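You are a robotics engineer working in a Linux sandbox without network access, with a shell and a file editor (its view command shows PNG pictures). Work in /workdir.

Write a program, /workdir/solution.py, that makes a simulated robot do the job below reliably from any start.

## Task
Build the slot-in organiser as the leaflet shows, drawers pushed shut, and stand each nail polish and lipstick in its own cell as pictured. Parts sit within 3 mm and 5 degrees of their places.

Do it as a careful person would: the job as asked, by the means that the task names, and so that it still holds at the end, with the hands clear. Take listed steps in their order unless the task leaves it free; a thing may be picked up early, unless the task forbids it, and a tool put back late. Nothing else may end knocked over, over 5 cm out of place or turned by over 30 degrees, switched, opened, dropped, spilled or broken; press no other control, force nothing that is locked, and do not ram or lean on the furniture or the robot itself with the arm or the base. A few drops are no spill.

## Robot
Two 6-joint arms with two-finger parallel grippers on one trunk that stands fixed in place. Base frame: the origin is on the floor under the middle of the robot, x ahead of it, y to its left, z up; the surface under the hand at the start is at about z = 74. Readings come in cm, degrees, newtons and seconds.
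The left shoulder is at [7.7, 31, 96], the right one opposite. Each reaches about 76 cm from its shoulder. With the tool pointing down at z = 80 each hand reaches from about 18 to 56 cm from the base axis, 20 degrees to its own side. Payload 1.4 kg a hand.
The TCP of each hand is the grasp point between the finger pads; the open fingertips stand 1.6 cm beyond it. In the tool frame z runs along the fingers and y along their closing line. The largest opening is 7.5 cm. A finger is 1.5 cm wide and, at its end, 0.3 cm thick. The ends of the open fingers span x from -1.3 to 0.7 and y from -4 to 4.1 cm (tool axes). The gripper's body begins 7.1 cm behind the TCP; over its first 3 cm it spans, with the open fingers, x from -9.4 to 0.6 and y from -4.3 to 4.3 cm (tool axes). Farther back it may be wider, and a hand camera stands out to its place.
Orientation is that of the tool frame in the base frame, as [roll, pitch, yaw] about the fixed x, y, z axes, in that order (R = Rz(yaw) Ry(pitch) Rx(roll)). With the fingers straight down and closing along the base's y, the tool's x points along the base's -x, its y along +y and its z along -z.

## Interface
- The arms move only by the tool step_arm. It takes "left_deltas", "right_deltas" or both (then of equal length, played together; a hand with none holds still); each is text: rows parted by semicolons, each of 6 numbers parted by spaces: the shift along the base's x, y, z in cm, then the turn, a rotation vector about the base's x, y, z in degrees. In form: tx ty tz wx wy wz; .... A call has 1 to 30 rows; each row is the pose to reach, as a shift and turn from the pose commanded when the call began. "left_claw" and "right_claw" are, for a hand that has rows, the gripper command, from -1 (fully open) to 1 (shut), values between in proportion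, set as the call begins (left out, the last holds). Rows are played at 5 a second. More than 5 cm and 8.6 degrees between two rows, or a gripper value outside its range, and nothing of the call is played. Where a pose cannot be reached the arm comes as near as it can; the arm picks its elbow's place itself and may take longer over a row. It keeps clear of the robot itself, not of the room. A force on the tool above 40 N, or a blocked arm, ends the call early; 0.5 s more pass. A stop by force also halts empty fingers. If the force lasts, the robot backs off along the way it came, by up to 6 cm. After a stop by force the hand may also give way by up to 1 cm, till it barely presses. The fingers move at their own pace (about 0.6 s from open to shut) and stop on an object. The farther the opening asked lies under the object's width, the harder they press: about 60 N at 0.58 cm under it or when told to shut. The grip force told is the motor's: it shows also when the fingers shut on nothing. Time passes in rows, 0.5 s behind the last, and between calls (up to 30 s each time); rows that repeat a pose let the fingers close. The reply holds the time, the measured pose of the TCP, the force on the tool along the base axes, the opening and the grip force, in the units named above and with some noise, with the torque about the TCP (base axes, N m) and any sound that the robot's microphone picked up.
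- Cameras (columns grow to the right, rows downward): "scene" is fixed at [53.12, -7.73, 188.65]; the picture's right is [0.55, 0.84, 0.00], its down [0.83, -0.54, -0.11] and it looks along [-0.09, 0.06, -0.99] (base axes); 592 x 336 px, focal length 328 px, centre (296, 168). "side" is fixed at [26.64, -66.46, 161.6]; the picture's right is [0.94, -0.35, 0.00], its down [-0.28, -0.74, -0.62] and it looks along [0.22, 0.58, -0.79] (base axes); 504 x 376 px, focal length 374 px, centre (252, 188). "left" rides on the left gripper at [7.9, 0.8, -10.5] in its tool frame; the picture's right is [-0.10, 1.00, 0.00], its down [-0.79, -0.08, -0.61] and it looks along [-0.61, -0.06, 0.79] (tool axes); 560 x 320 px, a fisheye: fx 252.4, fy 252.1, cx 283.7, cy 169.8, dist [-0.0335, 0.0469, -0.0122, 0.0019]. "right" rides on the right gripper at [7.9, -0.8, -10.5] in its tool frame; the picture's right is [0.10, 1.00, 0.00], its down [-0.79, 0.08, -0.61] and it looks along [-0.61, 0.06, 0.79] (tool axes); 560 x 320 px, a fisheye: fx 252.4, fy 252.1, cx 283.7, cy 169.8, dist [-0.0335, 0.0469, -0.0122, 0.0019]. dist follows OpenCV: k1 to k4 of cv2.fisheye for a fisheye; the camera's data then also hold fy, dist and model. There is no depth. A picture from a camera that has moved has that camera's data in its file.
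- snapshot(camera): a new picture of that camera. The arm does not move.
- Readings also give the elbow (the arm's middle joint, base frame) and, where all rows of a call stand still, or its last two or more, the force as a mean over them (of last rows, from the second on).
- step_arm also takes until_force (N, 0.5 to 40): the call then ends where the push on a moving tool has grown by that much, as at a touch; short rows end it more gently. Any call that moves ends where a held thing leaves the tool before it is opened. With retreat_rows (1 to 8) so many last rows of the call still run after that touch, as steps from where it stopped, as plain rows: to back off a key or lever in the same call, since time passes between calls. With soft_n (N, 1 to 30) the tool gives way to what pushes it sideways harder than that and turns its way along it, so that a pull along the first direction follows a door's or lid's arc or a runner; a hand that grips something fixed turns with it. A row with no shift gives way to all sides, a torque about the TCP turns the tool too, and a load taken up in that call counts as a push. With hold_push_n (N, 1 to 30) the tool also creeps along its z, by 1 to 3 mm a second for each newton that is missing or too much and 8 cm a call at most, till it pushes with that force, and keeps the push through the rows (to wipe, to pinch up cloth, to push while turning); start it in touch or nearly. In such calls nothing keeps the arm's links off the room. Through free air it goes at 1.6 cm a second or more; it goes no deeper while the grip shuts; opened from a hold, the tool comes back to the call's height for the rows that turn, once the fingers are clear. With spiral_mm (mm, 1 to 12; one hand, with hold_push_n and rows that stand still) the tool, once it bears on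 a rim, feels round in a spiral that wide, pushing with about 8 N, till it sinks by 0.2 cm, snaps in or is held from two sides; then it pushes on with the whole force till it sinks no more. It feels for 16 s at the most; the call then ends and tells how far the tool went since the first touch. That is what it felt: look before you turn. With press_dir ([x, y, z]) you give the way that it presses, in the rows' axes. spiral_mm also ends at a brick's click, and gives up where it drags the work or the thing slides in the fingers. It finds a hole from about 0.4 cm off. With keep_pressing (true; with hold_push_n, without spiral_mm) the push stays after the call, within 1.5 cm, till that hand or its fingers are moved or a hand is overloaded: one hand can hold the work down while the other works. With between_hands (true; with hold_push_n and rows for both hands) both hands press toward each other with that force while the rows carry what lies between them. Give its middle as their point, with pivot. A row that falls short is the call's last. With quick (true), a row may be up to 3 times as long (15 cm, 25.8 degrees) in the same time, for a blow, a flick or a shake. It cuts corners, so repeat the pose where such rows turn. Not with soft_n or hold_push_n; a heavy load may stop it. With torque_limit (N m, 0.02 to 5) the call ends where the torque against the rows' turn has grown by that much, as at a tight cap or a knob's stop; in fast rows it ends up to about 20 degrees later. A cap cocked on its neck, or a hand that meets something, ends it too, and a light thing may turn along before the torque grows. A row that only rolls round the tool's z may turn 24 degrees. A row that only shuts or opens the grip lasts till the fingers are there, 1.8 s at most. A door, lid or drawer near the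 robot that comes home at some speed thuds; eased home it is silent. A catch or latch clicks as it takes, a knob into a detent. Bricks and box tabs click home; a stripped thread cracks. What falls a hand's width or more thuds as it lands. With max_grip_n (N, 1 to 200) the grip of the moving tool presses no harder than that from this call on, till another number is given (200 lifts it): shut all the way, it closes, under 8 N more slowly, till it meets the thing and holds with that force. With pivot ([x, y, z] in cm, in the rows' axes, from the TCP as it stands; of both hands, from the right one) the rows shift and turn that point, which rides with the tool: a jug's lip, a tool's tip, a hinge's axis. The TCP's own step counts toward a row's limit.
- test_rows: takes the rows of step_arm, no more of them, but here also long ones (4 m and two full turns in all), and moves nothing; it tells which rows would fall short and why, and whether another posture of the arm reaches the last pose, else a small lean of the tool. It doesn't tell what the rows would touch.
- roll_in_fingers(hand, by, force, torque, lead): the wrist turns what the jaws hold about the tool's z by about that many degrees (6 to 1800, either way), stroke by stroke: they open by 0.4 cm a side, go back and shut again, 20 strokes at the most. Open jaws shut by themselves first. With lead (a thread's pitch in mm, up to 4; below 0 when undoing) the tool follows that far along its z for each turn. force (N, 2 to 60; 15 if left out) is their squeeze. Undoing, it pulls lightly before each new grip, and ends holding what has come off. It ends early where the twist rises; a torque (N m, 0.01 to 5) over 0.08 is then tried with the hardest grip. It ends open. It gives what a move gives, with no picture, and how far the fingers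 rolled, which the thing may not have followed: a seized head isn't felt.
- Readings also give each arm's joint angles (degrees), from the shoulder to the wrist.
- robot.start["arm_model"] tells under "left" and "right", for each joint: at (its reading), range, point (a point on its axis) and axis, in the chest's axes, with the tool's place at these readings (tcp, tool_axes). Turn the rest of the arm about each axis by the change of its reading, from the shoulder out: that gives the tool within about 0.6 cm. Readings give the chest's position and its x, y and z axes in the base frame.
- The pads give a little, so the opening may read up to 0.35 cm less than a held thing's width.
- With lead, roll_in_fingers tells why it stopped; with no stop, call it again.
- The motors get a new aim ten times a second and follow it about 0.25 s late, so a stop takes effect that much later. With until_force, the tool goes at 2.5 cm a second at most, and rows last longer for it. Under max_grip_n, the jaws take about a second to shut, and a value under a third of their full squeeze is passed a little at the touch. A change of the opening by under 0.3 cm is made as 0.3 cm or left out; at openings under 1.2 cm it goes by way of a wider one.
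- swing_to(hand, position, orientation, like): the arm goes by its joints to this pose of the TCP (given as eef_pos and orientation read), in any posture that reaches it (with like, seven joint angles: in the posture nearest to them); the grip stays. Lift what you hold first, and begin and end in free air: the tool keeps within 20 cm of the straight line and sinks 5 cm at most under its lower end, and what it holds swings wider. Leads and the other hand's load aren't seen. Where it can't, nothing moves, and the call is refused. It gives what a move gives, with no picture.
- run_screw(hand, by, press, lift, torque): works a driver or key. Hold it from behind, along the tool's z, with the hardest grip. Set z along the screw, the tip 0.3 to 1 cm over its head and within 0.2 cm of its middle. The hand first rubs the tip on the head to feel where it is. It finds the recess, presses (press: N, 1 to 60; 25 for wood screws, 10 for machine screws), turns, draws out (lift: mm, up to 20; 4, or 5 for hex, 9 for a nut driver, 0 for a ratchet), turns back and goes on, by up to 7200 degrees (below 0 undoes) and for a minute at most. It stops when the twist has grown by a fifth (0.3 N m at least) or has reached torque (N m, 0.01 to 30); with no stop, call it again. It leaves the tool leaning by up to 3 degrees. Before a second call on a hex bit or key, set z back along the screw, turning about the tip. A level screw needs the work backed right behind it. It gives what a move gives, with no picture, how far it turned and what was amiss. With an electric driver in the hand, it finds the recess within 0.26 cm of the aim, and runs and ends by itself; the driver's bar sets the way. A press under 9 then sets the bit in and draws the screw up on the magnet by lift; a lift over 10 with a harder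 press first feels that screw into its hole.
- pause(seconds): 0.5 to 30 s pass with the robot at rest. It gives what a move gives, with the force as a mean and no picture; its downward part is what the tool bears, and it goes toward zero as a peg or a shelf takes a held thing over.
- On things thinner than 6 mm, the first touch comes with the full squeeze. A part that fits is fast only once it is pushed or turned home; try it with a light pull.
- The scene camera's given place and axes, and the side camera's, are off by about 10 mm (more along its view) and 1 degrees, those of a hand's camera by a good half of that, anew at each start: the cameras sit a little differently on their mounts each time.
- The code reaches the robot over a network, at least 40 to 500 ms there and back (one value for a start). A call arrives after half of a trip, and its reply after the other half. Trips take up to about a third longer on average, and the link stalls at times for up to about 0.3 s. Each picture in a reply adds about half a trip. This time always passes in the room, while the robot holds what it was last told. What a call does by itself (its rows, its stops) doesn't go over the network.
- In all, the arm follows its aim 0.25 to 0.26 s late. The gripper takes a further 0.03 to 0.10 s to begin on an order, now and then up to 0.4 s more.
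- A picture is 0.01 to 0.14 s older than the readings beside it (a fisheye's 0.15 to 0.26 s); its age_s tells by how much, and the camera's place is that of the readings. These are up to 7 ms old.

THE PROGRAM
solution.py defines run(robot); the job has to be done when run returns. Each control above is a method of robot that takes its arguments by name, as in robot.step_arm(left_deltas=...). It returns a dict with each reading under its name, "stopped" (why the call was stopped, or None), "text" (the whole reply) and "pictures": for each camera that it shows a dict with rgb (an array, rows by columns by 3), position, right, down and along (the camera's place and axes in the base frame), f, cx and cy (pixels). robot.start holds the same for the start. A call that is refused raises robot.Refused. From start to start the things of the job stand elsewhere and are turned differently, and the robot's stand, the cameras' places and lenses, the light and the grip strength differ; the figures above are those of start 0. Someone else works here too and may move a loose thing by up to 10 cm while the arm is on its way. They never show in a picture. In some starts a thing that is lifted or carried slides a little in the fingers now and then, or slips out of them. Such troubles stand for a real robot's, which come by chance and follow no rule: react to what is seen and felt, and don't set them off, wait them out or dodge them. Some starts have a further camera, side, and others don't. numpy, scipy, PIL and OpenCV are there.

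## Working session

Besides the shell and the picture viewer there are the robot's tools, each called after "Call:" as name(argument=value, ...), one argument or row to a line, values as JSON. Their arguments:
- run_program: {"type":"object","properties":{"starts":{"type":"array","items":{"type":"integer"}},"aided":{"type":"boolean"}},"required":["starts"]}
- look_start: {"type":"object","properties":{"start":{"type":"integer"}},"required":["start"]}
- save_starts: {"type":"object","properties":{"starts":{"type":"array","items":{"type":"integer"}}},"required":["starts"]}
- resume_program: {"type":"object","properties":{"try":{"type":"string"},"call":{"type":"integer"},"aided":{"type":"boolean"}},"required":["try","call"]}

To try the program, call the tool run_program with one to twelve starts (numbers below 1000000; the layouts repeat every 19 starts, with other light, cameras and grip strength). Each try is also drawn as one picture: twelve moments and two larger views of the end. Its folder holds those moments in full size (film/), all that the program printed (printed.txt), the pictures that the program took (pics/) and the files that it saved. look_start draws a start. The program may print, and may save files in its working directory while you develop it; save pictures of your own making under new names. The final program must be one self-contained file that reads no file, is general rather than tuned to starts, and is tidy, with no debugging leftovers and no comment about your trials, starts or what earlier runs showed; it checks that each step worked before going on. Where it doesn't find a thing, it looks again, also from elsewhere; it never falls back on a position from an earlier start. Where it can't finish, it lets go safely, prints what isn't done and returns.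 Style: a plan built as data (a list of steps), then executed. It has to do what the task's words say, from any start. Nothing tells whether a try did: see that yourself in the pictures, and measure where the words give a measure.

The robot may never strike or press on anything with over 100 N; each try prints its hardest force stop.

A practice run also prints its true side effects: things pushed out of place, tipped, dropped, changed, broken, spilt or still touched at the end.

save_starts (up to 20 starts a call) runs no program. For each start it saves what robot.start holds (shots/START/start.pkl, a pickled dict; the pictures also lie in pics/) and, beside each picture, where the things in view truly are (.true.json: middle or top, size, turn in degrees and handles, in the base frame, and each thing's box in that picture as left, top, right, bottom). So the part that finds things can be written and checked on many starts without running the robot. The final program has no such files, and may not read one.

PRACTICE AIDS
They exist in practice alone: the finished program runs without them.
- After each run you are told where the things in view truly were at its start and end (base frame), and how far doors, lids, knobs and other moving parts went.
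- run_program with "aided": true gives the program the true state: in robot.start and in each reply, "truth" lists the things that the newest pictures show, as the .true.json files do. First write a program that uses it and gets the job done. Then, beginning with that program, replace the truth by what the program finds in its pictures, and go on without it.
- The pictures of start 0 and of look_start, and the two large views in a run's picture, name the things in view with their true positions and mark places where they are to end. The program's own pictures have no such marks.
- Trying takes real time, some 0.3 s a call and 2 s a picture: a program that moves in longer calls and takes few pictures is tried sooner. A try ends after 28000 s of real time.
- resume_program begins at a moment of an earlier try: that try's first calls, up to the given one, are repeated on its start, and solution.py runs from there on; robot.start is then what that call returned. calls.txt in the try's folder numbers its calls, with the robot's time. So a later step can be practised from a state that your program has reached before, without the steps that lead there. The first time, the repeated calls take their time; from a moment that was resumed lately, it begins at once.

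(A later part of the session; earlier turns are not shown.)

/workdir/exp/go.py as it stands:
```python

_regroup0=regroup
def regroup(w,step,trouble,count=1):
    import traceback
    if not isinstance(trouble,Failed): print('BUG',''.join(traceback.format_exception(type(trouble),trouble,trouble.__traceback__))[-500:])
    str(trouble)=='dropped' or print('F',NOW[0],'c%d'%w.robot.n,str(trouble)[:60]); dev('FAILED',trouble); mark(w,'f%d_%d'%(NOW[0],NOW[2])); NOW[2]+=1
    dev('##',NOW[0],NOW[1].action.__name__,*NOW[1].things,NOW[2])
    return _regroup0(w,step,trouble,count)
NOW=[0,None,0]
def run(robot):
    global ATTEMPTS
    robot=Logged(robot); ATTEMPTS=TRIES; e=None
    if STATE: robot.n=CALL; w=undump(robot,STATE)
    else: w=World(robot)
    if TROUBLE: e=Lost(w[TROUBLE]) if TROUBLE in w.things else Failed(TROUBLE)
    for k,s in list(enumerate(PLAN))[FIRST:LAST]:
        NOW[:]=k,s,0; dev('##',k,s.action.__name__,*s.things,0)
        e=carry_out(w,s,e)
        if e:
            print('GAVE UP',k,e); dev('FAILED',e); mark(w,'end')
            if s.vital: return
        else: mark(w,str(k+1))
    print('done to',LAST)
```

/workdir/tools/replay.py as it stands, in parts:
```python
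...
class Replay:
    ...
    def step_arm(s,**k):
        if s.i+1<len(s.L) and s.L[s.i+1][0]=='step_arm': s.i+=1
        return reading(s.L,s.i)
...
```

```bash
cd /workdir && cat src/85_steps.py src/88_recover.py src/90_plan.py
```

```text
# ----------------------------------------------------------------------------------------------
# The steps of the job
# ----------------------------------------------------------------------------------------------

# Room for the organiser, and in front of it for the drawers to go in.
WORK_ROOM = np.array([(x, y, 2, 3.0) for x in np.linspace(-10, 10, 7) for y in np.linspace(-15, 5, 7)])


KNOB = shift(0, -5.2, 2.0)

# How far the lower corners of a part may be seen from their places: along x and y, and upward.
LEEWAY = {**{shape: (0.35, 0.4, 0.3) for shape in (BACK, SIDE, DECK, LONG, SHORT)}, DRAWER: (0.6, 1, 0.6),
          **{SHAPES[name]: (0.26, 0.26, 0.6) for name in POLISHES + LIPSTICKS}}


def carrying(world, racks, sites, course_of, margin):
    """The cost of carrying the remaining parts to their places, for each place of the rack and of the organiser."""
    costs = np.zeros((len(racks), len(sites)))
    for name in ["deck", *RAILS, *DRAWERS]:
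        thing, by_arm = world[name], []
        if thing.rides_on(world["base"]):
            continue
        starts = racks @ thing.at if thing.on is world["rack"] else thing.T[None]
        for arm in world.arms:
            take = taking(arm, thing.ways, starts, margin).min((1, 3)) + thing.ways.costs
            give = giving(arm, thing.ways, sites @ place_on_base(name), course_of(thing.shape), margin).min(1)
            by_arm.append(((np.minimum(take, 10) if name in DRAWERS or thing.upset else take)[:, None] + give).min(-1))
        costs += np.minimum(*by_arm) / 2
    return costs


def free_sites(world, racks):
    """Places for the organiser beside the trays, with their costs; a base that carries parts stays where it is."""
    base = world["base"]
    if any(thing.on is base for thing in world.known()):
        return base.T[None], np.zeros(1)
    sites = np.array([base.T] + [flat(x, y, TABLE, yaw) for x in np.arange(33, 52, 1.5) for y in range(-28, 13, 2)
                                 for yaw in range(-135, -44, 15)])
    rim = np.array([(x, y, 0.5, 0.1) for x in np.linspace(-10.7, 10.7, 7) for y in np.linspace(-5.8, 5.8, 4)])
    points = np.array([moved(T, rim) for T in sites])
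    blocks = [(T, RACK.hull) for T in racks[[1, -1]]] + [(other.T, other.shape.hull) for other in world.trays() + world.fixtures]
    gap = np.min([gaps_to_boxes(points.reshape(-1, 4), T, hull[None]).reshape(len(sites), -1).min(1) for T, hull in blocks], 0)
    free = (gap > 1.5) & (world.on_table(points).min(1) > 1.5) & (sites[:, 0, 1] > 0.6)
    return sites[free], 4 / gap[free] + [0.7 * len(in_the_way(world, moved(T, WORK_ROOM))) for T in sites[free]]


def choose_site(world):
    """Decides where the organiser is to stand and how far the rack is to be drawn near, so that every part can be
    carried straight to its place."""
    rack = world["rack"]
    racks = np.array([rack.T] + [world.rack_home @ shift(y=-pull) for pull in np.arange(0, 18, 1.5)])
    racks = racks[world.on_table(racks[:, :3, 3]) > 6]
    pulls = np.array([apart(rack.T, T)[0] for T in racks])
    sites, costs = free_sites(world, racks)
    costs = costs + np.where(pulls > 0.1, 2 + 0.2 * pulls, 0)[:, None]
    for margin in (AMPLE, (AMPLE + SPARE) / 2, SPARE):
        best = np.argsort((costs + carrying(world, racks, sites, stations, margin)).min(0))[:40]
        total = costs[:, best] + carrying(world, racks, sites[best], courses, margin)
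        if np.isfinite(total).any():
            near, site = np.unravel_index(np.argmin(total), total.shape)
            world.site, world.rack_near = sites[best[site]], racks[near]
            swept = [moved(T, rack.balls) for T in racks[:max(near, 1) + 1]]
            world.kept_free = np.vstack([moved(world.site, WORK_ROOM)] + swept)
            return
    raise Failed("there is no place for the organiser that the hands can reach")


def slide(world, thing, goal, pull, within, vias=(None,)):
    """Drags a thing over the table till it is within so many cm and degrees of a goal."""
    fixed = [thing] + world.small() + [other for other in world.known() if other.on is thing]
    fixed += world.fixtures * (thing.shape is RACK)
    for _ in range(5):
        if (np.array(apart(thing.T, goal)) < within).all():
            return
        paths = [glide_path(thing.T, goal, via, long_way) for via in vias for long_way in (False, True)[:len(vias)]]
        rooms = [world.room(shift(z=0.2) @ path, thing.balls + (0, 0, 0.5, 0), fixed) for path in paths]
        rough = [(drags(world, thing, path, False)[0] + 0.1 * len(path) + 0.7 * len(in_the_way(
            world, np.vstack([moved(T, thing.balls) for T in path]))), k)
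                 for k, (path, room) in enumerate(zip(paths, rooms)) if room.min() > min(0.6, room[0] - 0.2, room[-1] - 0.2)]
        plans = (drags(world, thing, paths[k], True) for _, k in sorted(rough)[:6])
        plan = next((plan for cost, plan in plans if np.isfinite(cost)), None)
        if not plan:
            raise Failed(f"the {thing.name} cannot be dragged to its place")
        drag(world, thing, *plan[0], pull)
    raise Failed(f"the {thing.name} does not follow the hand")


def set_base(world, base):
    """Drags the base to the site, and clears the room round it."""
    x, y = world.site[:2, 3]
    vias = [None, base.T[:2, 3]] + [(x + dx, y + dy) for dx in (0, 3, 7) for dy in (-5, 0, 5)]
    slide(world, base, world.site, 2.0, (1.3, 5), vias)
    world.site = base.T
    clear(world, moved(base.T, WORK_ROOM))


def draw_near(world, rack):
    slide(world, rack, world.rack_near, 5.5, (1.3, 6))


def put_back(world, rack):
    far = apart(rack.T, world.rack_home)[0]
    if far > 3:
        slide(world, rack, blend(world.rack_home, rack.T, 1.5 / far), 5.5, (1.5, 10))


def take(world, thing):
    """Takes a thing, if it can in a grasp that also serves at its place, or else moves what hinders that."""
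    carry = functools.partial(choose, world, thing, seat_of(world, thing), courses(thing.shape))
    hold = carry() or thing not in world.small() and carry(margin=BARELY)
    if hold:
        return pick(world, thing, hold)
    if thing.upset:
        return take_up(world, thing)
    hold = carry(but=world.small())
    if hold:
        there = moved(seat_of(world, thing) @ hold.give @ hold.ways.held[hold.index], hand_balls(hold.ways.opening))
        clear(world, np.vstack([hand_at(thing.T, hold), there]), but=[thing])
    elif thing in world.small():
        park(world, thing)
    else:
        choose_site(world)
        set_base(world, world["base"])
        draw_near(world, world["rack"])


def stroke_choices(world, thing):
    """The lists of strokes, with the turn of a held part, that the arm can play; those with the most room first."""
    ways, seat, choices = thing.ways, seat_of(world, thing), []
    for strokes, turned in itertools.product(variants(thing.shape), ways.turns if ways is GRASPS[thing.shape] else ()):
        poses = np.array([seat @ stroke.at @ turned @ inv(thing.at) for stroke in strokes])
        cost = crowding(world, 3 * strain(thing.on, poses, margin=BARELY), poses, ways.width + 1.2, [thing]).max()
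        lever = np.linalg.norm(apply(turned, thing.pivot[:3, 3])[:2] - np.array(strokes[2].spot)[:2])
        choices.append((cost + 0.05 * lever, strokes, turned))
    choices = sorted((choice for choice in choices if np.isfinite(choice[0])), key=lambda choice: choice[0])
    return [choice[1:] for choice in choices if np.allclose(choice[2], choices[0][2])]


def fetch(world, thing):
    """Gets a thing into a grasp that serves at its place. Gives the strokes and the turn to try there."""
    for _ in range(9):
        choices = thing.held and stroke_choices(world, thing)
        if choices:
            thing.attempts += 1
            return choices[(thing.attempts - 1) % len(choices)]
        if not thing.held:
            take(world, thing)
        elif thing.name in RAILS or thing.ways is not GRASPS[thing.shape]:
            hand_over(world, thing)
        else:
            park(world, thing)
    raise Failed(f"the {thing.name} cannot be carried to its place")


def work_in(world, arm, seat, turned, stroke):
    """Plays one stroke."""
    thing, shake, push = arm.holds, np.array(stroke.shake, float), np.array(stroke.push, float)
    to_tool = turned @ inv(thing.at)
    start = inv(seat) @ arm.true(arm.aim) @ inv(to_tool)
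    rows = np.arange(1, stroke.rows + 1)
    lead = stroke.rows if not shake.any() else max(4, stroke.rows // 2)
    swings = shake * np.sin(2 * math.pi * rows[:, None] / (11, 9, 5, 5, 6, 12)) * ramp(stroke.rows - rows, 0, 2)[:, None]
    poses = [blend(start, stroke.at, min(1, row / lead)) @ about(stroke.spot, swing[3:]) @ pose(swing[:3])
             for row, swing in zip(rows, swings)]
    nudges = min(0.8, 0.5 * np.linalg.norm(push)) * unit(np.diff(swings[:, :3], axis=0, prepend=0).round(3))
    world.play(arm, [arm.reading(seat @ T @ to_tool) for T in poses], seat[:3, :3] @ push,
               apply(inv(to_tool), stroke.spot), rest=1, nudges=nudges @ seat[:3, :3].T)
    spot = apply(inv(seat) @ thing.T @ inv(turned), stroke.spot)
    lag, leeway = apply(stroke.at, stroke.spot) - spot, 1.0 + np.linalg.norm(arm.sent[:3, 3] - arm.aim[:3, 3] - arm.trim)
    if spot[2] > stroke.under or np.linalg.norm(lag) > leeway or (lag * np.sign(push)).max() > 0.9:
        raise Failed(f"the {thing.name} did not slip in")


def broadside(world, thing):
    """The direction from which a flat part shows best in its place."""
    return seat_of(world, thing)[:3, 1] if thing.name in RAILS else None


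def watch(world, arm, thing, spare):
    """Brings the other hand's camera to bear on the held part and its place, if there is room for it."""
    other, across = world.other(arm), broadside(world, thing)
    points = np.vstack([top_points(thing), apply(seat_of(world, thing), corners(thing.shape.hull)[1::2] + 0.1 * UP)])
    try:
        return [arm, look_from(world, [other], points, far=24, height=40, across=across, spare=spare)]
    except NoWay:
        return [arm]


def misfit(thing, T):
    """How far a part is from a pose, in units of its leeway. A bottle gets more of it with each attempt."""
    feet, leeway = corners(thing.shape.hull)[::2], np.array(LEEWAY[thing.shape])
    if isinstance(thing.shape, Round):
        feet, leeway = np.zeros((1, 3)), leeway + 0.12 * max(0, thing.attempts - 2) * (1 - UP)
    miss = apply(inv(T) @ thing.T, feet) - feet
    return (np.c_[np.abs(miss[:, :2]), miss[:, 2]] / leeway).max()


def confirm(world, eyes, thing):
    """Makes sure that a part which was let go sits in its place; looks again from elsewhere before it tells
    otherwise."""
    base, parent, at, trouble = world["base"], thing.on, thing.unchecked, Lost(thing)
    for height in [None] * bool(eyes) + [55, 35]:
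        if height:
            eyes = [look_from(world, world.arms, top_points(thing), height=height, across=broadside(world, thing))]
        base.spread = np.maximum(base.spread, STANDING)
        thing.spread = STANDING if isinstance(thing.shape, Round) else LET_GO
        if world.look(eyes, company(world, thing, parent)).adopt().sure(thing, 10):
            trouble = Failed(f"the {thing.name} does not sit in its place") if misfit(thing, parent.T @ at) > 1 else None
            if not trouble:
                break
    thing.unchecked = None
    if trouble:
        raise trouble
    thing.put(parent, thing.at if isinstance(thing.shape, Round) else at, SEATED)


def line_up(world, eyes, thing, at):
    """Brings a held part to a pose over its place, by sight."""
    for _ in range(3):
        world.glide(thing.on, [seat_of(world, thing) @ at @ inv(thing.at)], 0.6, 2)
        behold(world, eyes, thing, world[PLACES[thing.name][0]])
        miss = offset(seat_of(world, thing) @ at, thing.T)
        if np.linalg.norm(miss[:3] * (1, 1, 0.6)) < 0.25 and np.linalg.norm(miss[3:]) < 1.5:
            break


def centre_bottle(world, eyes, thing, turned, strokes):
    """Looks at a held bottle that stands on the floor of its cell, and sets it down anew till it is in the middle."""
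    arm, bias = thing.on, np.zeros(3)
    for count in range(4):
        for stroke in strokes if count else ():
            work_in(world, arm, seat_of(world, thing) @ pose(bias), turned, stroke)
        world.relax(arm)
        felt = offset(seat_of(world, thing), thing.T)[:3]
        thing.at, thing.spread = inv(arm.T) @ shift(z=-felt[2]) @ thing.T, ON_FLOOR
        if not world.look(eyes, company(world, thing, world["deck"])).adopt().sure(world["deck"]):
            raise Lost(world["deck"])
        if np.linalg.norm(offset(seat_of(world, thing), thing.T)[:2]) < 0.14 + 0.02 * count:
            return
        bias -= 0.7 * felt * (1, 1, 0)


def resting_at(thing, parent, at):
    """The pose on another part at which a part will rest that is let go near a pose on it."""
    now = inv(parent.T) @ thing.T
    return levelled(now, at, np.zeros(3)) if isinstance(thing.shape, Round) else now


def fit_in(world, thing):
    """Fetches a part, works it into its place and lets go of it there."""
    parent, base = world[PLACES[thing.name][0]], world["base"]
    if thing.unchecked is not None:
        return confirm(world, [], thing)
    if thing.at is None:
        locate(world, thing)
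    strokes, turned = fetch(world, thing)
    arm = thing.on
    first, last = (seat_of(world, thing) @ strokes[k].at @ turned @ inv(thing.at) for k in (0, -1))
    make_room(world, arm, [first, last])
    approach(world, arm, shift(z=0.4 + way_out(thing)[2]) @ first)
    eyes, at = watch(world, arm, thing, [first, last, drawn_back(last)]), PLACES[thing.name][1] @ strokes[-1].at @ turned
    base.spread = np.maximum(base.spread, STANDING)
    behold(world, eyes, thing, parent)
    line_up(world, eyes, thing, strokes[0].at @ turned)
    try:
        for stroke in strokes[1:]:
            work_in(world, arm, seat_of(world, thing), turned, stroke)
        base.spread = np.maximum(base.spread, STANDING)
        if isinstance(thing.shape, Round):
            centre_bottle(world, eyes, thing, turned, strokes[1:])
        elif world.look(eyes, company(world, thing, parent)).adopt().sure(parent):
            world.relax(arm)
        else:
            raise Lost(parent)
        if misfit(thing, parent.T @ at) > 1:
            raise Failed(f"the {thing.name} did not go home")
    except Failed:
        if not slipped(arm):
            thing.spread = IN_HAND
            world.relax(arm)
            withdraw(world, arm)
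        raise
    thing.unchecked = at
    let_go(world, arm, parent, resting_at(thing, parent, at), LET_GO)
    confirm(world, eyes, thing)


def stand_back(world):
    for arm in world.arms:
        rest(world, arm)


def push_shut(world, drawer):
    """Pushes a drawer home by its knob, with the tips of the shut fingers."""
    base, ways = world["base"], []
    for arm, yaw, lean, slant in itertools.product(world.arms, (0, 180), range(-30, 31, 10), (22, 28, 34)):
        tips = grasp(KNOB, yaw, lean, -slant if yaw else slant)
        poses = np.array([drawer.T @ shift(y=-1.5) @ tips, seat_of(world, drawer) @ tips])
        cost = crowding(world, strain(arm, poses, 3), poses, 0.0, [drawer]).max()
        ways.append((cost + (lean / 18) ** 2 + 0.03 * apart(arm.T, poses[0])[0] + 0.01 * apart(arm.T, poses[0])[1], arm, tips))
    cost, arm, tips = min(ways, key=lambda way: way[0])
    if not np.isfinite(cost):
        raise Failed(f"the knob of the {drawer.name} is out of reach")
    make_room(world, arm, [drawer.T @ shift(y=-2.5) @ tips, seat_of(world, drawer) @ tips])
    approach(world, arm, drawer.T @ shift(0, -2.5, 4) @ tips)
    base.spread, drawer.spread = np.maximum(base.spread, STANDING), RUNNING
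    behold(world, [arm], base)
    world.grip(arm, 0)
    for push in (0.5, 1.2, 2.0):
        world.glide(arm, [drawer.T @ shift(y=-1.2) @ tips])
        world.look([arm], company(world, base, drawer)).adopt()
        seat = seat_of(world, drawer)
        world.move(arm, [seat @ shift(y=0.15) @ tips], 0.3, rest=4, push=push * seat[:3, 1], spot=TIP * UP)
        drawer.at, base.spread = PLACES[drawer.name][1], np.maximum(base.spread, STANDING)
        try:
            behold(world, [arm], base)
        finally:
            gap = max(0.0, -offset(seat_of(world, drawer), arm.T @ inv(tips))[1])
            world.move(arm, [seat @ shift(0, -2.5 - gap, 1) @ tips], 0.6)
        drawer.put(base, PLACES[drawer.name][1] @ shift(y=-gap), SEATED)
        if gap < 0.15:
            return rest(world, arm)
    raise Failed(f"the {drawer.name} does not shut")


# ----------------------------------------------------------------------------------------------
# Getting over troubles
# ----------------------------------------------------------------------------------------------


def let_fall(world, arm):
    """Notes where a part that has slipped out of a hand may have landed. Tells whether that is its place."""
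    thing, arm.holds = arm.holds, None
    parent, at = PLACES[thing.name]
    turned = min(thing.ways.turns, key=lambda T: apart(seat_of(world, thing) @ T, thing.T)[1])
    miss = offset(seat_of(world, thing) @ turned, thing.T)
    if np.linalg.norm(miss[:2]) < 1 and miss[2] < 4.5 and np.linalg.norm(miss[3:]) < 10:
        thing.unchecked = at @ turned
        thing.put(world[parent], thing.unchecked, LET_GO)
        return True
    thing.upset = True
    thing.put(None, flat(*thing.centre[:2], world.floor(thing.centre), yaw_of(thing.T)), FALLEN)
    return False


def seek(world, thing, loose):
    """Finds a thing anew that is not where it was taken to be; one that may be loose, when lost again, in any pose."""
    thing.losses += 1
    if loose and thing.losses > 1 and not thing.held and thing.at is not None:
        thing.upset, thing.unchecked = True, None
        thing.put(None, thing.T, FALLEN)
    if thing.on is world["rack"]:
        thing.put(thing.on, shift(*RAILS[thing.name][1:], TRAY_FLOOR), LEANING)
    while isinstance(thing.on, Thing):
        thing = thing.on
    if thing.held:
        thing.spread = 1.5 * IN_HAND
    else:
        thing.upset |= isinstance(thing.shape, Round)
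        locate(world, thing)


def regroup(world, step, trouble, count):
    """Frees the hands after a step has failed so many times, and brings what is known of the room up to date."""
    for arm in filter(slipped, world.arms):
        thing = arm.holds
        if not let_fall(world, arm):
            world.lost.append(thing)
    if isinstance(trouble, Lost) and trouble.thing not in world.lost:
        world.lost.append(trouble.thing)
    for arm in sorted(world.arms, key=lambda each: -world.gaps(each.laden(each.T)).min()):
        crowded = between_arms(world, arm, [arm.T])[0] < ARMS_APART
        if arm.adrift:
            if not arm.holds:
                world.grip(arm, min(OPEN, arm.opening + 1.2))
            if not crowded:
                world.back_off(arm)
        if not isinstance(trouble, Lost) and not resting(arm):
            world.look([arm], [arm.holds] * bool(arm.holds) + world.near(arm.T[:3, 3])).adopt()
        if not arm.holds and (crowded or count > 2):
            rest(world, arm)
    for arm in world.arms:
        if arm.adrift:
            world.back_off(arm)
        if arm.holds and arm.holds.name not in step.things:
            park(world, arm.holds)
    while world.lost:
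        thing = world.lost[-1]
        try:
            seek(world, thing, step.action is fit_in and thing.name in step.things)
        except Missing:
            if thing.name in step.things or not isinstance(thing.shape, Round):
                raise
            thing.at = None
        world.lost.pop()


def give_up(world):
    """Sets down what the hands hold, puts the rack back and takes the hands clear, as far as each can be done."""
    chores = [(park, arm.holds) for arm in world.arms if arm.holds]
    chores += [(put_back, world["rack"])] * (world.site is not None) + [(rest, arm) for arm in world.arms]
    for chore, subject in chores:
        try:
            chore(world, subject)
        except Exception as trouble:
            print(f"Also not done: {trouble}.")


# ----------------------------------------------------------------------------------------------
# The plan
# ----------------------------------------------------------------------------------------------

# A step is vital if the later ones build on it.
Step = collections.namedtuple("Step", "words action things vital", defaults=[(), True])
PLAN = [Step("find the parts", survey),
        Step("choose where to build", choose_site),
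        Step("set the base there", set_base, ["base"]),
        Step("draw the rack near", draw_near, ["rack"]),
        *[Step(f"slot in the {name}", fit_in, [name]) for name in ("back panel", "left side", "right side", "deck")],
        *[Step(words.format(name), action, [name]) for name in DRAWERS
          for words, action in (("slide in the {}", fit_in), ("push the {} shut", push_shut))],
        *[Step(f"slot in the {place} divider", fit_in, [place + " divider"]) for place in ("long", "left", "right", "middle")],
        Step("put the rack back", put_back, ["rack"], vital=False),
        *[Step(f"stand the {name} in its cell", fit_in, [name], vital=False) for name in POLISHES + LIPSTICKS],
        Step("take the hands clear", stand_back)]
ATTEMPTS = 9


def carry_out(world, step, trouble):
    """Does one step; after a trouble it takes stock and tries again. Gives the last trouble if it does not work out."""
    count = 0
    while count < ATTEMPTS:
        try:
            if trouble:
                regroup(world, step, trouble, count)
            step.action(world, *map(world.things.get, step.things))
            return None
        except Exception as error:
            trouble = error
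            count += 4 if isinstance(error, Missing) else 1
    return trouble


def run(robot):
    world, trouble, undone = World(robot), None, []
    for index, step in enumerate(PLAN):
        trouble = carry_out(world, step, trouble)
        if trouble:
            print(f"Could not {step.words}: {trouble}.")
            undone += PLAN[index:] if step.vital else [step]
            if step.vital:
                give_up(world)
                break
    print("Not done: " + "; ".join(step.words for step in undone) + "." if undone else "The organiser is built and filled.")
```

```bash
cd /workdir && cat src/75_survey.py src/83_rescue.py
```

```text
# ----------------------------------------------------------------------------------------------
# Finding the things
# ----------------------------------------------------------------------------------------------

FOUND = 1.0


class Missing(Failed):
    """A thing that a search of the whole table did not show."""


def resting_on(thing, turned):
    """The pose of a thing that is turned and rests on the ground, with its middle over the origin."""
    return pose(-np.r_[apply(turned, thing.middle)[:2], apply(turned, corners(thing.shape.hull))[:, 2].min()]) @ turned


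def top_points(thing):
    points = apply(thing.T, corners(thing.shape.hull) * (1.02, 1.02, 1.05))
    return points[np.argsort(points[:, 2])[4:]]


def searching(world, picture, T, but=()):
    """A search in which the things already known are accounted for."""
    search = Search(world, picture, T)
    for thing in world.known() + world.fixtures:
        if thing.shape not in (TRAY, RACK) and not any(thing is other or thing.rides_on(other) for other in but):
            search.claim(thing)
    return search


def pick_out(search, thing, least=FOUND, **where):
    """Looks for a thing in a picture, and takes over its pose if it shows well enough."""
    merit, T = search.find(thing, **where) or (0, None)
    if merit > least:
        thing.put(None, T, FALLEN if thing.upset else ROUGH)
        search.claim(thing)
    return merit > least


def alike(thing, T):
    """The poses at which a thing has much the same outline as at T."""
    if thing.shape is DRAWER:
        return [T @ about((0, 0.79, 0), angle * UP) for angle in range(0, 360, 90)]
    axes = np.eye(3) if thing.shape is SIDE else [UP] if thing.shape in (BASE, DECK, RACK) else [(1, 0, 0)] * thing.upset
    return [T] + [T @ about(thing.middle, 180 * np.array(axis)) for axis in axes]


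def decisive(marks):
    """Whether the marks of how a thing may face leave one way only."""
    second, first = np.sort(marks)[-2:]
    return second < 0.08 < first or second < -0.08


def read_scene(world):
    """Finds the table, the trays, what else stands there and the parts in the fixed camera's picture."""
    picture = world.picture("scene", balance=True)
    search, rack, tray = Search(world, picture, picture.T), world["rack"], world["tray"]
    cells = search.table()
    world.top, world.left.wall = ConvexHull(cells).equations, float(cells[:, 1].max())
    world.right.wall = world.left.wall - TABLE_LENGTH
    if not (pick_out(search, rack, 0.6) and pick_out(search, tray, 0.6)):
        raise Failed("the trays are not to be seen")
    if len(search.share("wood", rack)) > len(search.share("wood", tray)):
        rack.at, tray.at = tray.at, rack.at
    if np.sum(search.share("white", rack)[:, 1]) < 0:
        rack.at = rack.at @ turn(z=180)
    for name, (_, x, y) in RAILS.items():
        world[name].put(rack, shift(x, y, TRAY_FLOOR), RAILED)
    world.fixtures = search.fixtures()
    search = searching(world, picture, picture.T, but=[world[name] for name in RAILS])
    pick_out(search, world["deck"], near=tray.centre, within=20)
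    for thing in world.things.values():
        if thing.at is None:
            pick_out(search, thing)


def inspect(world, thing, height=52):
    """Looks at a thing whose place is roughly known with a hand's camera, and finds where and which way round it
    stands. Gives the search in that picture, or None if the thing does not show there."""
    far, before = 22 + 0.4 * np.ptp(thing.shape.hull, axis=0).max(), thing.at
    arm = look_from(world, [arm for arm in world.arms if not arm.holds], top_points(thing), far=far, height=height,
                    across=thing.T[:3, 1] if thing.shape is DECK else None)
    picture = world.hand_picture(arm, balance=True)
    riders = [other for other in world.known() if other.rides_on(thing)]
    search = Search(world, picture, arm.T @ arm.mount)
    for other in world.known():
        if other is not thing and other.shape is thing.shape:
            search.claim(other)
    figure = Thing(thing.name, BUILT) if world["deck"].on is thing else thing
    found, sights = search.find(figure, near=thing.centre, within=14), []
    for T in [before] + [min(alike(thing, T), key=lambda each: apart(each, before)[1]) for T in (found or ())[1:]]:
        thing.put(None, T, ROUGH)
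        sight = sighting(world, {arm: picture}, [thing] + riders)
        sights.append((sight.merit(), T, sight))
    _, T, sight = max(sights, key=lambda each: each[0])
    thing.put(None, T, ROUGH)
    if thing.shape in (BASE, DECK, DRAWER) and not riders:
        search, poses = searching(world, picture, sight.views[arm].T, but=[thing]), alike(thing, sight.nodes[thing].T)
        marks = np.array([search.facing(thing, T) for T in poses])
        if not decisive(marks):
            thing.put(None, before, ROUGH)
            return None
        sight.nodes[thing].T = poses[np.argmax(marks)]
        thing.put(None, sight.nodes[thing].T, ROUGH)
    earlier = min(alike(thing, before), key=lambda each: apart(each, thing.at)[1])
    if (np.array(apart(earlier, thing.at)) < (5, 10)).all():
        thing.put(None, earlier, ROUGH / (1, 1, 1, 1, 1, 4))
    if not sight.settle().settle().adopt().sure(thing):
        thing.put(None, before, ROUGH)
        return None
    return searching(world, picture, arm.T @ arm.mount)


def search_from(world, thing, points, **wishes):
    """A search for a thing in the picture of a free hand that looks at points, and is placed by what else it sees."""
    arm = look_from(world, [arm for arm in world.arms if not arm.holds], points, **wishes)
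    picture, before, thing.at = world.hand_picture(arm), thing.at, None
    sighting(world, {arm: picture}, world.near(points.mean(0), 9, 30)).adopt()
    thing.at = before
    return searching(world, picture, arm.T @ arm.mount, but=[thing])


def examine(world, thing):
    """Finds how an upset thing lies near where it is taken to be, from pictures taken from several sides; the fewer
    there are, the better it has to show in them. Tells whether it shows there."""
    views, across = [], None
    for height, enough in ((72, np.inf), (45, 1.95), (45, 1.5), (60, 1.3), (30, FOUND)):
        views.append(search_from(world, thing, top_points(thing), far=26 if views else 32, height=height, across=across))
        across = rot(70 * UP) @ (thing.centre - views[-1].T[:3, 3])
        hunt = Hunt(thing, views[-3:], thing.centre, 25)
        merit, T = hunt.best() or (0, None)
        if merit < FOUND:
            if len(views) > 1:
                return False
            continue
        poses = [hunt.judged(U)[1] for U in alike(thing, T)]
        marks = np.array([sum(view.facing(thing, U) for view in views) for U in poses])
        thing.put(None, poses[np.argmax(marks)], ALOFT / 2.5)
        if merit + hunt.merits(T[None])[0] > enough and (thing.name in POLISHES or decisive(marks)):
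            if tilt_of(thing.T) < 5 and thing.T[2, 3] < world.floor(thing.centre) + 0.4 and thing.name not in RAILS:
                thing.upset = False
                thing.put(None, flat(*thing.T[:2, 3], world.floor(thing.centre), yaw_of(thing.T)), ROUGH / 2)
            return True
    return False


def searches(world, thing):
    """Searches for a thing: in the fixed camera's picture, then with the hands all over the table."""
    for arm in world.arms:
        if not arm.holds:
            rest(world, arm)
    picture = world.picture("scene")
    yield searching(world, picture, pose(world.scene_shift) @ picture.T, but=[thing])
    spots = np.array([(x, y, TABLE + 2) for x in (36, 56) for y in range(-60, 61, 20)])
    for point in sorted(spots, key=lambda each: 0 if thing.at is None else np.linalg.norm(each - thing.centre)):
        try:
            yield search_from(world, thing, point + corners(box(-8, 8, -8, 8, 0, 0)), far=32, height=60)
        except NoWay:
            continue


def locate(world, thing):
    """Finds a loose thing: near where it is taken to be, or else anywhere. Gives the search that showed it."""
    def close_look(*heights):
        if thing.upset:
            return examine(world, thing)
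        return next(filter(None, (inspect(world, thing, height) for height in heights)), None)

    found = thing.at is not None and close_look(52, 35, 70)
    for search in () if found else searches(world, thing):
        found = pick_out(search, thing) and close_look(52, 35)
        if found:
            break
    if not found:
        raise Missing(f"the {thing.name} is nowhere to be seen")
    return found


def survey(world):
    """Sets up the cameras and finds every part."""
    for arm in world.arms:
        if not world.calibrate(arm, [(arm.lens, arm.opening)]):
            world.calibrate(arm, [(world.picture(arm.name), arm.opening)])
        world.move(arm, by_joints(arm, [arm.T, arm.links(REST)[0]]), 3.0, 7.0)
    read_scene(world)
    seen, shifts = [], []
    for thing in map(world.things.get, ["rack", "deck", "base"] + DRAWERS):
        before = None if thing in seen or thing.at is None else thing.centre
        search = locate(world, thing)
        seen.append(thing)
        if before is not None:
            shifts.append((thing.centre - before + world.scene_shift) * (1, 1, 0))
        change, world.scene_shift = np.median(shifts, 0) - world.scene_shift, np.median(shifts, 0)
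        world.top[:, 2] -= world.top[:, :2] @ change[:2]
        for arm in world.arms:
            arm.wall += change[1]
        for other in world.known() + world.fixtures:
            if other not in seen and other.on is None:
                other.at = pose(change) @ other.at
        for other in world.things.values():
            if other.at is None and pick_out(search, other):
                seen.append(other)
    for thing in world.things.values():
        if thing.at is None:
            locate(world, thing)
    world.rack_home = world["rack"].T


# ----------------------------------------------------------------------------------------------
# Taking up what has fallen
# ----------------------------------------------------------------------------------------------

MEETINGS = np.vstack([shift(x, y, z) @ AIMS for x in (35, 43) for y in range(-20, 21, 8) for z in (87, 93, 100)])


def hand_at(T, hold):
    """Balls round the hand as it comes to take a thing that stands at T."""
    grip = T @ hold.take @ hold.ways.taken[hold.index, hold.slant]
    return np.vstack([moved(grip @ shift(z=-back), hand_balls(hold.ways.opening)) for back in (0, 3, 6)])


def promising(world, thing, holds):
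    """The first of some holds from which a thing can be passed on to a grasp that serves at its place, or else the first."""
    return next((hold for hold in holds[:8] if hold.ways is GRASPS[thing.shape]
                 or shortest_relay(world, thing, hold.arm, hold.ways.held[hold.index], hold.ways.width)), holds[0])


def take_up(world, thing):
    """Takes up a thing that lies in any way. What hinders that is moved first, or else the thing is drawn out."""
    for _ in range(4):
        holds = rescues(world, thing, thing.T)
        if holds:
            return pick(world, thing, promising(world, thing, holds))
        holds = rescues(world, thing, thing.T, world.small())
        if holds:
            clear(world, hand_at(thing.T, holds[0]), but=[thing])
        else:
            draw_out(world, thing)
    raise Failed(f"the {thing.name} cannot be taken up")


def slides(world, thing):
    """Free ways to slide a thing along and across itself, with one corner at most: the shifts at their steps."""
    along = unit(thing.T[:3, 2 if isinstance(thing.shape, Round) else 0] * (1, 1, 0))
    strides, but = 2.5 * np.array([along, np.cross(UP, along)]), [thing] + world.small()
    least = min(0.0, world.room(thing.T[None], thing.balls, but)[0]) - 0.25

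    def onwards(way, stride):
        for _ in range(9):
            way = way + [way[-1] + stride]
            T = pose(way[-1]) @ thing.T
            if world.room(T[None], thing.balls, but)[0] < least or world.on_table(apply(T, thing.middle)) < 6:
                return
            yield way

    for first, second in (strides, strides[::-1]):
        for way in [*onwards([np.zeros(3)], first), *onwards([np.zeros(3)], -first)]:
            yield from [way, *onwards(way, second), *onwards(way, -second)]


def draw_out(world, thing):
    """Presses the shut fingertips on a thing that lies and slides it to where it can be taken up."""
    top = pose(thing.centre + np.ptp(thing.shape.hull, axis=0).min() / 2 * UP)
    tips = np.array([grasp(top @ shift(z=0.65 * math.sin(lean * RAD)), yaw, side * lean)
                     for yaw in range(0, 360, 30) for lean in (0, 15, 30, 45) for side in (-1, 1)])
    plans = []
    for way in sorted(slides(world, thing), key=len):
        if len(plans) > 12:
            break
        holds = rescues(world, thing, pose(way[-1]) @ thing.T, world.small())
        poses = np.array([pose(at) @ tips for at in way])
        for arm in world.arms if holds else ():
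            costs = crowding(world, strain(arm, poses, 2), shift(z=0.5) @ poses, 0.0, [thing] + world.small()).max(0)
            costs += 4 * (1 + tips[:, 2, 2]) + shyness(thing, inv(thing.T) @ tips)
            if np.isfinite(costs.min()):
                plans.append((holds[0].cost + costs.min() + 0.6 * len(way), arm, tips[costs.argmin()], way))
    if not plans:
        raise Failed(f"the {thing.name} lies out of reach")
    _, arm, T, way = min(plans, key=lambda plan: plan[0])
    swept = np.vstack([moved(T, hand_balls(0.0)), moved(thing.T, thing.balls)])
    clear(world, np.vstack([moved(pose(at), swept) for at in way]), but=[thing])
    at, sinking = inv(thing.T) @ T, min(1.0, top[2, 3] - TABLE - 0.5)
    approach(world, arm, shift(z=5) @ T)
    behold(world, [arm], thing)
    world.grip(arm, 0)
    hover(world, arm, thing, inv(thing.T) @ shift(z=1.5) @ thing.T @ at)
    T = thing.T @ at
    world.move(arm, [T], 0.4, push=-4.5 * UP, spot=TIP * UP)
    thing.missed.append(at)
    world.lost.append(thing)
    for k in range(1, len(way)):
        world.move(arm, [pose(way[k] - sinking * k / len(way) * UP) @ T], 0.7, rest=0,
                   push=way[k] - way[k - 1] - 4.5 * UP, spot=TIP * UP)
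    world.relax(arm)
    thing.put(None, pose((arm.T - T)[:3, 3]) @ thing.T, FALLEN)
    world.move(arm, [arm.within_reach(shift(z=4) @ arm.T)])
    locate(world, thing)
    world.lost.remove(thing)


def padded(opening):
    """Balls round a hand with half of the room that the robot keeps between its hands."""
    balls = hand_balls(opening)
    return np.c_[balls[:, :3], balls[:, 3] + np.where(balls[:, 3] > 1.5, 2.75, 1.0)]


def handovers(world, thing, giver, grip, width, final):
    """Ways for the other hand to take over a thing from a grip, the best first; final ones serve at the thing's place,
    or let it be stood on the table."""
    taker, standard, seat, holds = world.other(giver), GRASPS[thing.shape], seat_of(world, thing), []
    first = moved(grip, padded(width + 0.6))
    for ways in [standard] + RESCUES[thing.shape] * (not final):
        grips, second = ways.turns[:, None] @ ways.held, padded(ways.opening)
        second = np.vstack([second, second - (0, 0, 4, 0)])
        gaps = np.array([[gaps_to_balls(moved(T, second), first).min() for T in row] for row in grips])
        take, give = np.full(gaps.shape + ways.slant_costs.shape[1:], np.inf), np.zeros(gaps.shape)
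        take[..., take.shape[2] // 2] = np.where(gaps > -0.6, 3 * ramp(gaps, 1.5, -0.6) + shyness(thing, grips), np.inf)
        if final:
            give = crowding(world, giving(taker, ways, seat, courses(thing.shape)), seat @ grips, ways.width + 1.2, [thing])
            give = np.minimum(give, np.inf if thing.name in RAILS else 12)
        holds += few_cheapest(taker, ways, take, give, 3 + 2 * final)
    return ranked(holds)


def meeting(world, thing, giver, grip, hold):
    """The pose at which a hand offers a thing in some grip to the other, or None."""
    taker, places = hold.arm, MEETINGS @ inv(hold.take @ hold.ways.held[hold.index])
    costs = sum(strain(arm, poses @ shift(z=-back), margin=1.5) for back in (0, 7)
                for arm, poses in ((giver, places @ grip), (taker, MEETINGS)))
    over_base = ramp(np.linalg.norm(MEETINGS[:, :2, 3] - world["base"].centre[:2], axis=1), 16, 8)
    costs += 0.08 * MEETINGS[:, 2, 3] + 2 * over_base + np.random.default_rng(thing.losses).uniform(0, 0.5, len(costs))
    for k in np.argsort(costs)[:min(600, np.isfinite(costs).sum())]:
        a = np.vstack([giver.balls(places[k] @ grip, OPEN / 2), moved(places[k], thing.balls)])
        b = np.vstack([taker.balls(MEETINGS[k] @ shift(z=-back), OPEN) for back in (0, 7)])
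        links = min(gaps_to_balls(a[a[:, 3] > 4], b).min(), gaps_to_balls(b[b[:, 3] > 4], a).min())
        if links > 9.5 and world.gaps(np.vstack([a, b])).min() > CLEARANCE:
            return places[k] @ grip
    return None


def relay(world, thing, giver, grip, width, count):
    """The first of so many handovers that end in a final grasp: the new hold and the pose of the offer, or None."""
    for hold in handovers(world, thing, giver, grip, width, count == 1):
        offer, then = meeting(world, thing, giver, grip, hold), hold.ways.held[hold.index]
        if offer is not None and (count == 1 or relay(world, thing, hold.arm, then, hold.ways.width, count - 1)):
            return hold, offer
    return None


def shortest_relay(world, thing, giver, grip, width):
    return next(filter(None, (relay(world, thing, giver, grip, width, count) for count in (1, 2, 3))), None)


def hand_over(world, thing):
    """Passes a held thing to the other hand; where that leads nowhere, lays it down."""
    giver, width = thing.on, thing.ways.width
    plan = shortest_relay(world, thing, giver, inv(thing.at), width)
    if not plan:
        return park(world, thing)
    hold, offer = plan
    travel(world, giver, offer)
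    thing.spread = PINCHED
    behold(world, [giver], thing)
    thing.spread = ALOFT
    world.grip(hold.arm, OPEN)
    try:
        seize(world, thing, hold)
    except Lost:
        thing.missed.append(hold.take @ hold.ways.held[hold.index])
        raise
    giver.holds = None
    world.grip(giver, width + 1.2)
    world.move(giver, [giver.T @ shift(z=-7)], 0.8)
```

```bash
cd /workdir && cat tools/go.py tools/build.py tools/chain.sh tools/log.sh; ls tools runs | head -80; cat tools/dev*.py 2>/dev/null | head -150
```

```text
"""go.py LAST TRIES [run_dir tag] : dev build that runs PLAN[tag:LAST]"""
import os,sys,subprocess,re
last,tries=int(sys.argv[1]),int(sys.argv[2]); call,state,first=0,'',0
if len(sys.argv)>3:
    call,state=open('/workdir/runs/%s/state_%s.txt'%(sys.argv[3],sys.argv[4])).read().split('\n'); t=sys.argv[4]
    first=1 if t=='survey' else int(re.findall(r'\d+',t)[0])
open('/workdir/exp/state.py','w').write('STATE=%r\nCALL,FIRST,LAST,TRIES=%s,%d,%d,%d\nTROUBLE=%r\nDROP=%r\n'%(state,call,first,last,tries,os.environ.get('TROUBLE'),[x for x in os.environ.get('DROP','').split(',') if x]))
subprocess.run(['python3','/workdir/tools/build.py','/workdir/exp/state.py','/workdir/exp/go.py','/workdir/exp/drop.py']+sys.argv[5:]); print('call',call)
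"""build.py [experiment.py]: joins src/*.py (and a dev script) into solution.py"""
import sys,glob
s=''.join(open(f).read() for f in sorted(glob.glob('/workdir/src/*.py')))
if len(sys.argv)>1:
    s+='\n\n'+open('/workdir/tools/devlog.py').read()+open('/workdir/tools/devkit.py').read()
    for f in sys.argv[1:]: s+='\n'+open(f).read()
compile(s,'solution.py','exec')
open('/workdir/solution.py','w').write(s); print(len(s.split('\n')),'lines')
#!/bin/bash
# chain.sh run [step] : the rescue chain of each troubled step (all of it for one step)
if [ -n "$2" ]; then awk -v s="$2" '/^## /{on=($2==s)} on' /workdir/runs/$1/dev.txt | grep "EXAMINED\|SEIZE\|HAND_OVER\|DRAW_OUT\|DROP\|FAILED\|^== f" | cut -c1-140 | head -${3:-30}
else awk '/^## /{if($2!=s){if(t~/[DF]/)printf "%s:%s ",s,t; t=""}; s=$2} /  DROP/{t=t"D"} /EXAMINED True/{t=t"e"} /EXAMINED False/{t=t"x"} /SEIZE/{t=t substr($2,1,1) $4} /DRAW_OUT/{t=t"w"} /^FAILED/&&!/dropped/{t=t"F"} END{if(t~/[DF]/)printf "%s:%s",s,t; print ""}' /workdir/runs/$1/dev.txt | cut -c1-600; fi
#!/bin/bash
# log.sh run step [all] : the dev log of one step, without plain moves unless asked
d=/workdir/runs/$1
awk -v s="$2" '/^## /{on=($2==s)} on' $d/dev.txt | if [ -n "$3" ]; then cat; else grep -v '^    c[0-9]* .*/[0-9]*$'; fi | sed 's/ | \(\([a-z]* [0-9.]*\/[0-9]* *\)\{1,3\}\)\([a-z]* [0-9.]*\/[0-9]* *\)*/ | \1/' | cut -c1-200
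runs:
002_start1
003_start0
004_start0
005_start0
006_start0
007_start0
007_start12
007_start7
008_start0
008_start7
009_start0
010_start0
011_start0
011_start13
011_start8
012_start0
012_start1
012_start2
012_start3
012_start4
012_start5
012_start6
012_start7
012_start8
012_start9
013_start0
014_start0
015_start0
016_start0
017_start0
018_start0
019_start0
019_start3
020_start0
020_start1
020_start3
021_start0
022_start0
022_start1
022_start3
023_start1
023_start10
023_start11
023_start12
024_start1
024_start12
024_start13
024_start14
024_start15
024_start16
024_start17
024_start18
025_start12
025_start14
025_start18
025_start5
026_start12
026_start13
026_start14
026_start15
026_start16
026_start18
026_start2
026_start4
026_start5
026_start6
026_start7
026_start9
027_start19
027_start20
027_start22
027_start24
027_start27
027_start29
027_start30
027_start31
027_start32
027_start33
027_start35

np.set_printoptions(precision=2,suppress=True,linewidth=190)
import time as _time, base64 as _b64, zlib as _zlib
_log=open('dev.txt','w')
def dev(*a):
    print(*a,file=_log,flush=True)
def overlay(fit,view,sc=2):
    im=cv2.resize(np.clip(view.what.rgb,0,255).astype(np.uint8)[:,:,::-1],None,fx=sc,fy=sc,interpolation=cv2.INTER_CUBIC)
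    for e in fit.edges:
        if e.view is not view: continue
        d,s=e.nearest(0.8); px=view.what.project(apply(inv(view.T)@e.body.T,e.p))
        for q,dd,ss in zip(px,d,s):
            cv2.circle(im,tuple(np.rint(((q+.5)*sc-.5)*16).astype(int).tolist()),14,(0,200,0) if abs(dd)<1 and ss>.2 else (0,0,255),-1,cv2.LINE_AA,4)
    return im[::-1,::-1].copy() if view.what.fisheye else im
def short(n): return ''.join(x[:3] for x in n.split())
def f(v,p=2): return '['+' '.join('%.*f'%(p if i<3 else 1,x) for i,x in enumerate(np.ravel(v)))+']'
_fit0=Sight.fit
def _fit(self):
    t=_time.process_time(); _fit0(self); t=_time.process_time()-t; n=self.world.robot.n
    try:
        cv2.imwrite('L%04d%s.jpg'%(n,'w'*(self.wider>1)),np.vstack([overlay(self.last,v) for v in self.views.values()]),[1,85])
    except Exception as e: dev('overlay',e)
    dev('  L%d%s %.1fs'%(n,'w'*(self.wider>1),t),' '.join('%s%s'%(a.name[0],f(offset(a.T,self.nodes[a].T))) for a in self.views),'|',' '.join('%s %.2f/%d'%(short(x.name),*self.alone[x]) for x in self.things if self.alone[x][1]>3),
        *[' grip'+f(offset(x.at,inv(self.nodes[x.on].T)@self.nodes[x].T)) for x in self.things if isinstance(x.on,Arm)])
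    tr=truth_list(self.world.robot.last); out=[]
    for x in self.things[:2]:
        c=apply(self.nodes[x].T,x.middle); key=x.name.split()[-1].replace('side','side panel') if 'back' not in x.name else 'back'
        cand=[t for t in tr if key in t['name'] and 'centre' in t]
        if cand:
            t=min(cand,key=lambda t:np.linalg.norm(c-t['centre'])); T=self.nodes[x].T
            out.append('%s err%s yaw %.1f/%.0f tilt %.1f/%s'%(short(x.name),f(c-t['centre']),yaw_of(T),t.get('yaw',0),tilt_of(T),t.get('tilt')))
    if out: dev('     truth',' '.join(out))
    return self
Sight.fit=_fit
_work0=work_in
def work_in(world,arm,seat,turned,stroke):
    x=arm.holds
    try: _work0(world,arm,seat,turned,stroke)
    finally:
        P=inv(seat)@x.T@inv(turned); dev('   stroke spot',f(apply(P,stroke.spot)-stroke.spot),'want',f(apply(stroke.at,stroke.spot)-stroke.spot),'rot',f(rotvec(P[:3,:3]),1),'want',f(rotvec(stroke.at[:3,:3]),1))
def truth_list(r):
    t=r.get('truth',[]); return t['things'] if isinstance(t,dict) else t
_send0=World._send
def _send(self,a,rows,claw):
    try: _send0(self,a,rows,claw)
    finally:
        r=self.robot.last
        extra=[l[:110] for l in r['text'].split('\n') if l and not l.startswith(('time_s','left_','right_','chest','left joints','right joints'))]
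        dev('    c%d t%.0f %s n%d at%s off%s F%s w%.2f/%.0f'%(self.robot.n,r['time_s'],a.name[0],len(rows),f(a.read[:3,3],1),f(np.r_[a.read[:3,3]-a.aim[:3,3],rotvec(a.read[:3,:3]@a.aim[:3,:3].T)]),f(a.force,0),a.opening,a.squeeze),*extra)
World._send=_send
_find0=Search.find
def _find(self,thing,*a,**k):
    r=_find0(self,thing,*a,**k); dev('  find',thing.name,r and '%.2f %s yaw %.0f tilt %.0f'%(r[0],f(r[1][:3,3],1),yaw_of(r[1]),tilt_of(r[1]))); return r
Search.find=_find
_facing0=Search.facing
def _facing(self,thing,T):
    r=_facing0(self,thing,T); dev('  facing',thing.name,'%.0f %.2f'%(yaw_of(T),r)); return r
Search.facing=_facing
def dump(w):
    nm=lambda x:x and x.name
    d=dict(things={x.name:{k:(nm(v) if k=='on' else v) for k,v in x.__dict__.items() if k not in('shape','balls','weight','middle','ways')}|{'wi':([GRASPS.get(x.shape)]+RESCUES.get(x.shape,[])).index(x.ways)} for x in w.things.values()},
       arms={a.name:{k:(nm(v) if k=='holds' else v) for k,v in a.__dict__.items() if k!='lens'} for a in w.arms},
       fx=[(x.shape.boxes,x.at) for x in w.fixtures],rest={k:v for k,v in w.__dict__.items() if k not in('robot','left','right','arms','things','fixtures','lost')},lost=[x.name for x in w.lost])
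    return _b64.b64encode(_zlib.compress(_pickle.dumps(d))).decode()
WALL=66.
def undump(robot,s):
    d=_pickle.loads(_zlib.decompress(_b64.b64decode(s))); w=World.__new__(World); w.robot=robot; w.__dict__.update(d['rest'])
    w.things={n:Thing(n,sh) for n,sh in SHAPES.items()}; w.left,w.right=w.arms=[Arm.__new__(Arm),Arm.__new__(Arm)]
    by={**w.things,'left':w.left,'right':w.right,None:None}
    for n,v in d['things'].items():
        x=w.things[n]; x.__dict__.update(v,on=by[v['on']]); x.ways=([GRASPS.get(x.shape)]+RESCUES.get(x.shape,[]))[v.get('wi',0)]
    for n,v in d['arms'].items(): by[n].__dict__.update(v,holds=by[v['holds']]); by[n].__dict__.setdefault('wall',WALL if n=='left' else WALL-160)
    for a in w.arms:
        if 'error' in a.__dict__: a.looks,a.errors,a.adrift=a.seen_at[None],a.__dict__.pop('error')[None],False
    w.lost=[w.things[n] for n in d.get('lost',[])]
    w.fixtures=[]
    for h,T in d['fx']: w.fixtures.append(Thing('fixture',Solid('white',list(np.reshape(h,(-1,2,3))),spacing=9))); w.fixtures[-1].put(None,T,np.zeros(6))
    return w
def mark(w,tag):
    open('state_%s.txt'%tag,'w').write('%d\n%s'%(w.robot.n,dump(w))); dev('== %s call %d cpu %.0f'%(tag,w.robot.n,_time.process_time()))

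_misfit0=misfit
def misfit(thing,T):
    r=_misfit0(thing,T); dev('   misfit %.2f'%r,f(offset(T,thing.T))); return r
_learn0=Arm.learn
def _learn(self,true,cov):
    far=apart(self.seen_at,self.read); e=self.error(self.read); _learn0(self,true,cov)
    print(self.name[0],*np.r_[far,self.solve(self.read)[0],self.errors[-1],self.errors[-1]-e].round(2),file=_errs,flush=True)
Arm.learn=_learn; _errs=open('errs.txt','w')
_take0,_ho0,_draw0,_exam0,_seize0=take_up,hand_over,draw_out,examine,seize
def told(x,w):
    out='%s c%s yaw %.0f tilt %.0f'%(short(x.name),f(x.centre,1),yaw_of(x.T),tilt_of(x.T)); key=x.name.split()[-1] if 'back' not in x.name else 'back'
    cand=[t for t in truth_list(w.robot.last) if key in t['name'] and 'centre' in t]
    if cand:
        t=min(cand,key=lambda t:np.linalg.norm(x.centre-t['centre'])); z=apply(x.T,corners(x.shape.hull))[:,2]
        out+=' err%s true yaw %s tilt %s z %.1f-%.1f/%s'%(f(x.centre-t['centre'],1),t.get('yaw'),t.get('tilt'),z.min(),z.max(),t.get('foot_top_z'))
    return out
def examine(w,x):
    r=_exam0(w,x); dev('  EXAMINED',r,told(x,w)); return r
def draw_out(w,x): dev('  DRAW_OUT'); return _draw0(w,x)
def hand_over(w,x): dev('  HAND_OVER'); return _ho0(w,x)
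def seize(w,x,h):
    dev('  SEIZE',h.arm.name,'ways %d cost %.1f'%(([GRASPS[x.shape]]+RESCUES[x.shape]).index(h.ways),h.cost),f(h.ways.spots[h.index][:3,3],1),'tool tilt %.0f'%(180-tilt_of(x.T@h.take@h.ways.taken[h.index,h.slant]))); return _seize0(w,x,h)


import pickle as _pickle, atexit as _atexit
class Logged:
    def __init__(self, robot):
        self._r = robot; self.start = robot.start; self.Refused = robot.Refused
        self._f = open('log.pkl', 'wb'); self.n = 0; self.last = robot.start
        self.put(('start', {}, robot.start))
    def put(self, x):
        _pickle.dump(x, self._f); self._f.flush()
    def __getattr__(self, name):
        f = getattr(self._r, name)
        def call(**kw):
            self.n += 1
            r = f(**kw)
            self.last = r
            q = dict(r)
            q['pictures'] = {c: {k: v for k, v in p.items() if k != 'rgb'} for c, p in r.get('pictures', {}).items()}
            self.put((name, kw, q))
            return r
        return call
```

```bash
cd /workdir && cp -r src /tmp/src_c16 && cat > solution.py <<'E'
import numpy as np
def run(robot):
    def show(tag, r):
        print(tag, r['time_s'], r['right_eef_pos'], r['right_orientation'], r['right_joint angles'], r['stopped'], [l[:150] for l in r['text'].split('\n') if l and not l.startswith(('time_s','left_','right_','chest'))])
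    s = robot.start
    show('start', s)
    z = '0 0 0 0 0 0'
    show('zero', robot.step_arm(right_deltas=';'.join([z]*3)))
    r = robot.step_arm(right_deltas='2 0 -2 0 0 0;4 0 -4 0 0 0;6 0 -6 0 0 0;8 0 -8 0 0 0;8 0 -8 0 0 0;8 0 -8 0 0 0'); show('moved', r)
    P = (np.array(s['right_eef_pos']) + (8, 0, -8)).tolist(); O = s['right_orientation']
    for d in ((0,0,0),(0,0,1.0),(1.0,1.0,1.0),(0,0,0)):
        try:
            r = robot.swing_to(hand='right', position=(np.array(P)+d).tolist(), orientation=O, like=r['right_joint angles']); show('swing %s' % (np.array(P)+d), r)
        except robot.Refused as e:
            print('refused', e)
        r = robot.step_arm(right_deltas=';'.join([z]*3)); show(' zero', r)
    r = robot.step_arm(right_deltas='-2 0 2 0 0 0;-4 0 4 0 0 0;-6 0 6 0 0 0;-8 0 8 0 0 0;-8 0 8 0 0 0;-8 0 8 0 0 0'); show('back', r)
    r = robot.step_arm(right_deltas='2 0 -2 0 0 0;4 0 -4 0 0 0;6 0 -6 0 0 0;8 0 -8 0 0 0;8 0 -8 0 0 0;8 0 -8 0 0 0'); show('moved', r)
    for k in range(3):
        r = robot.swing_to(hand='right', position=P, orientation=O, like=r['right_joint angles']); show('swing', r)
    r = robot.step_arm(right_deltas='-2 0 2 0 0 0;-4 0 4 0 0 0;-6 0 6 0 0 0;-8 0 8 0 0 0;-8 0 8 0 0 0;-8 0 8 0 0 0'); show('back', r)
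E
ls -d runs/* | tail -3
```

```text
runs/037_start62
runs/038_start62
runs/039_start62
```

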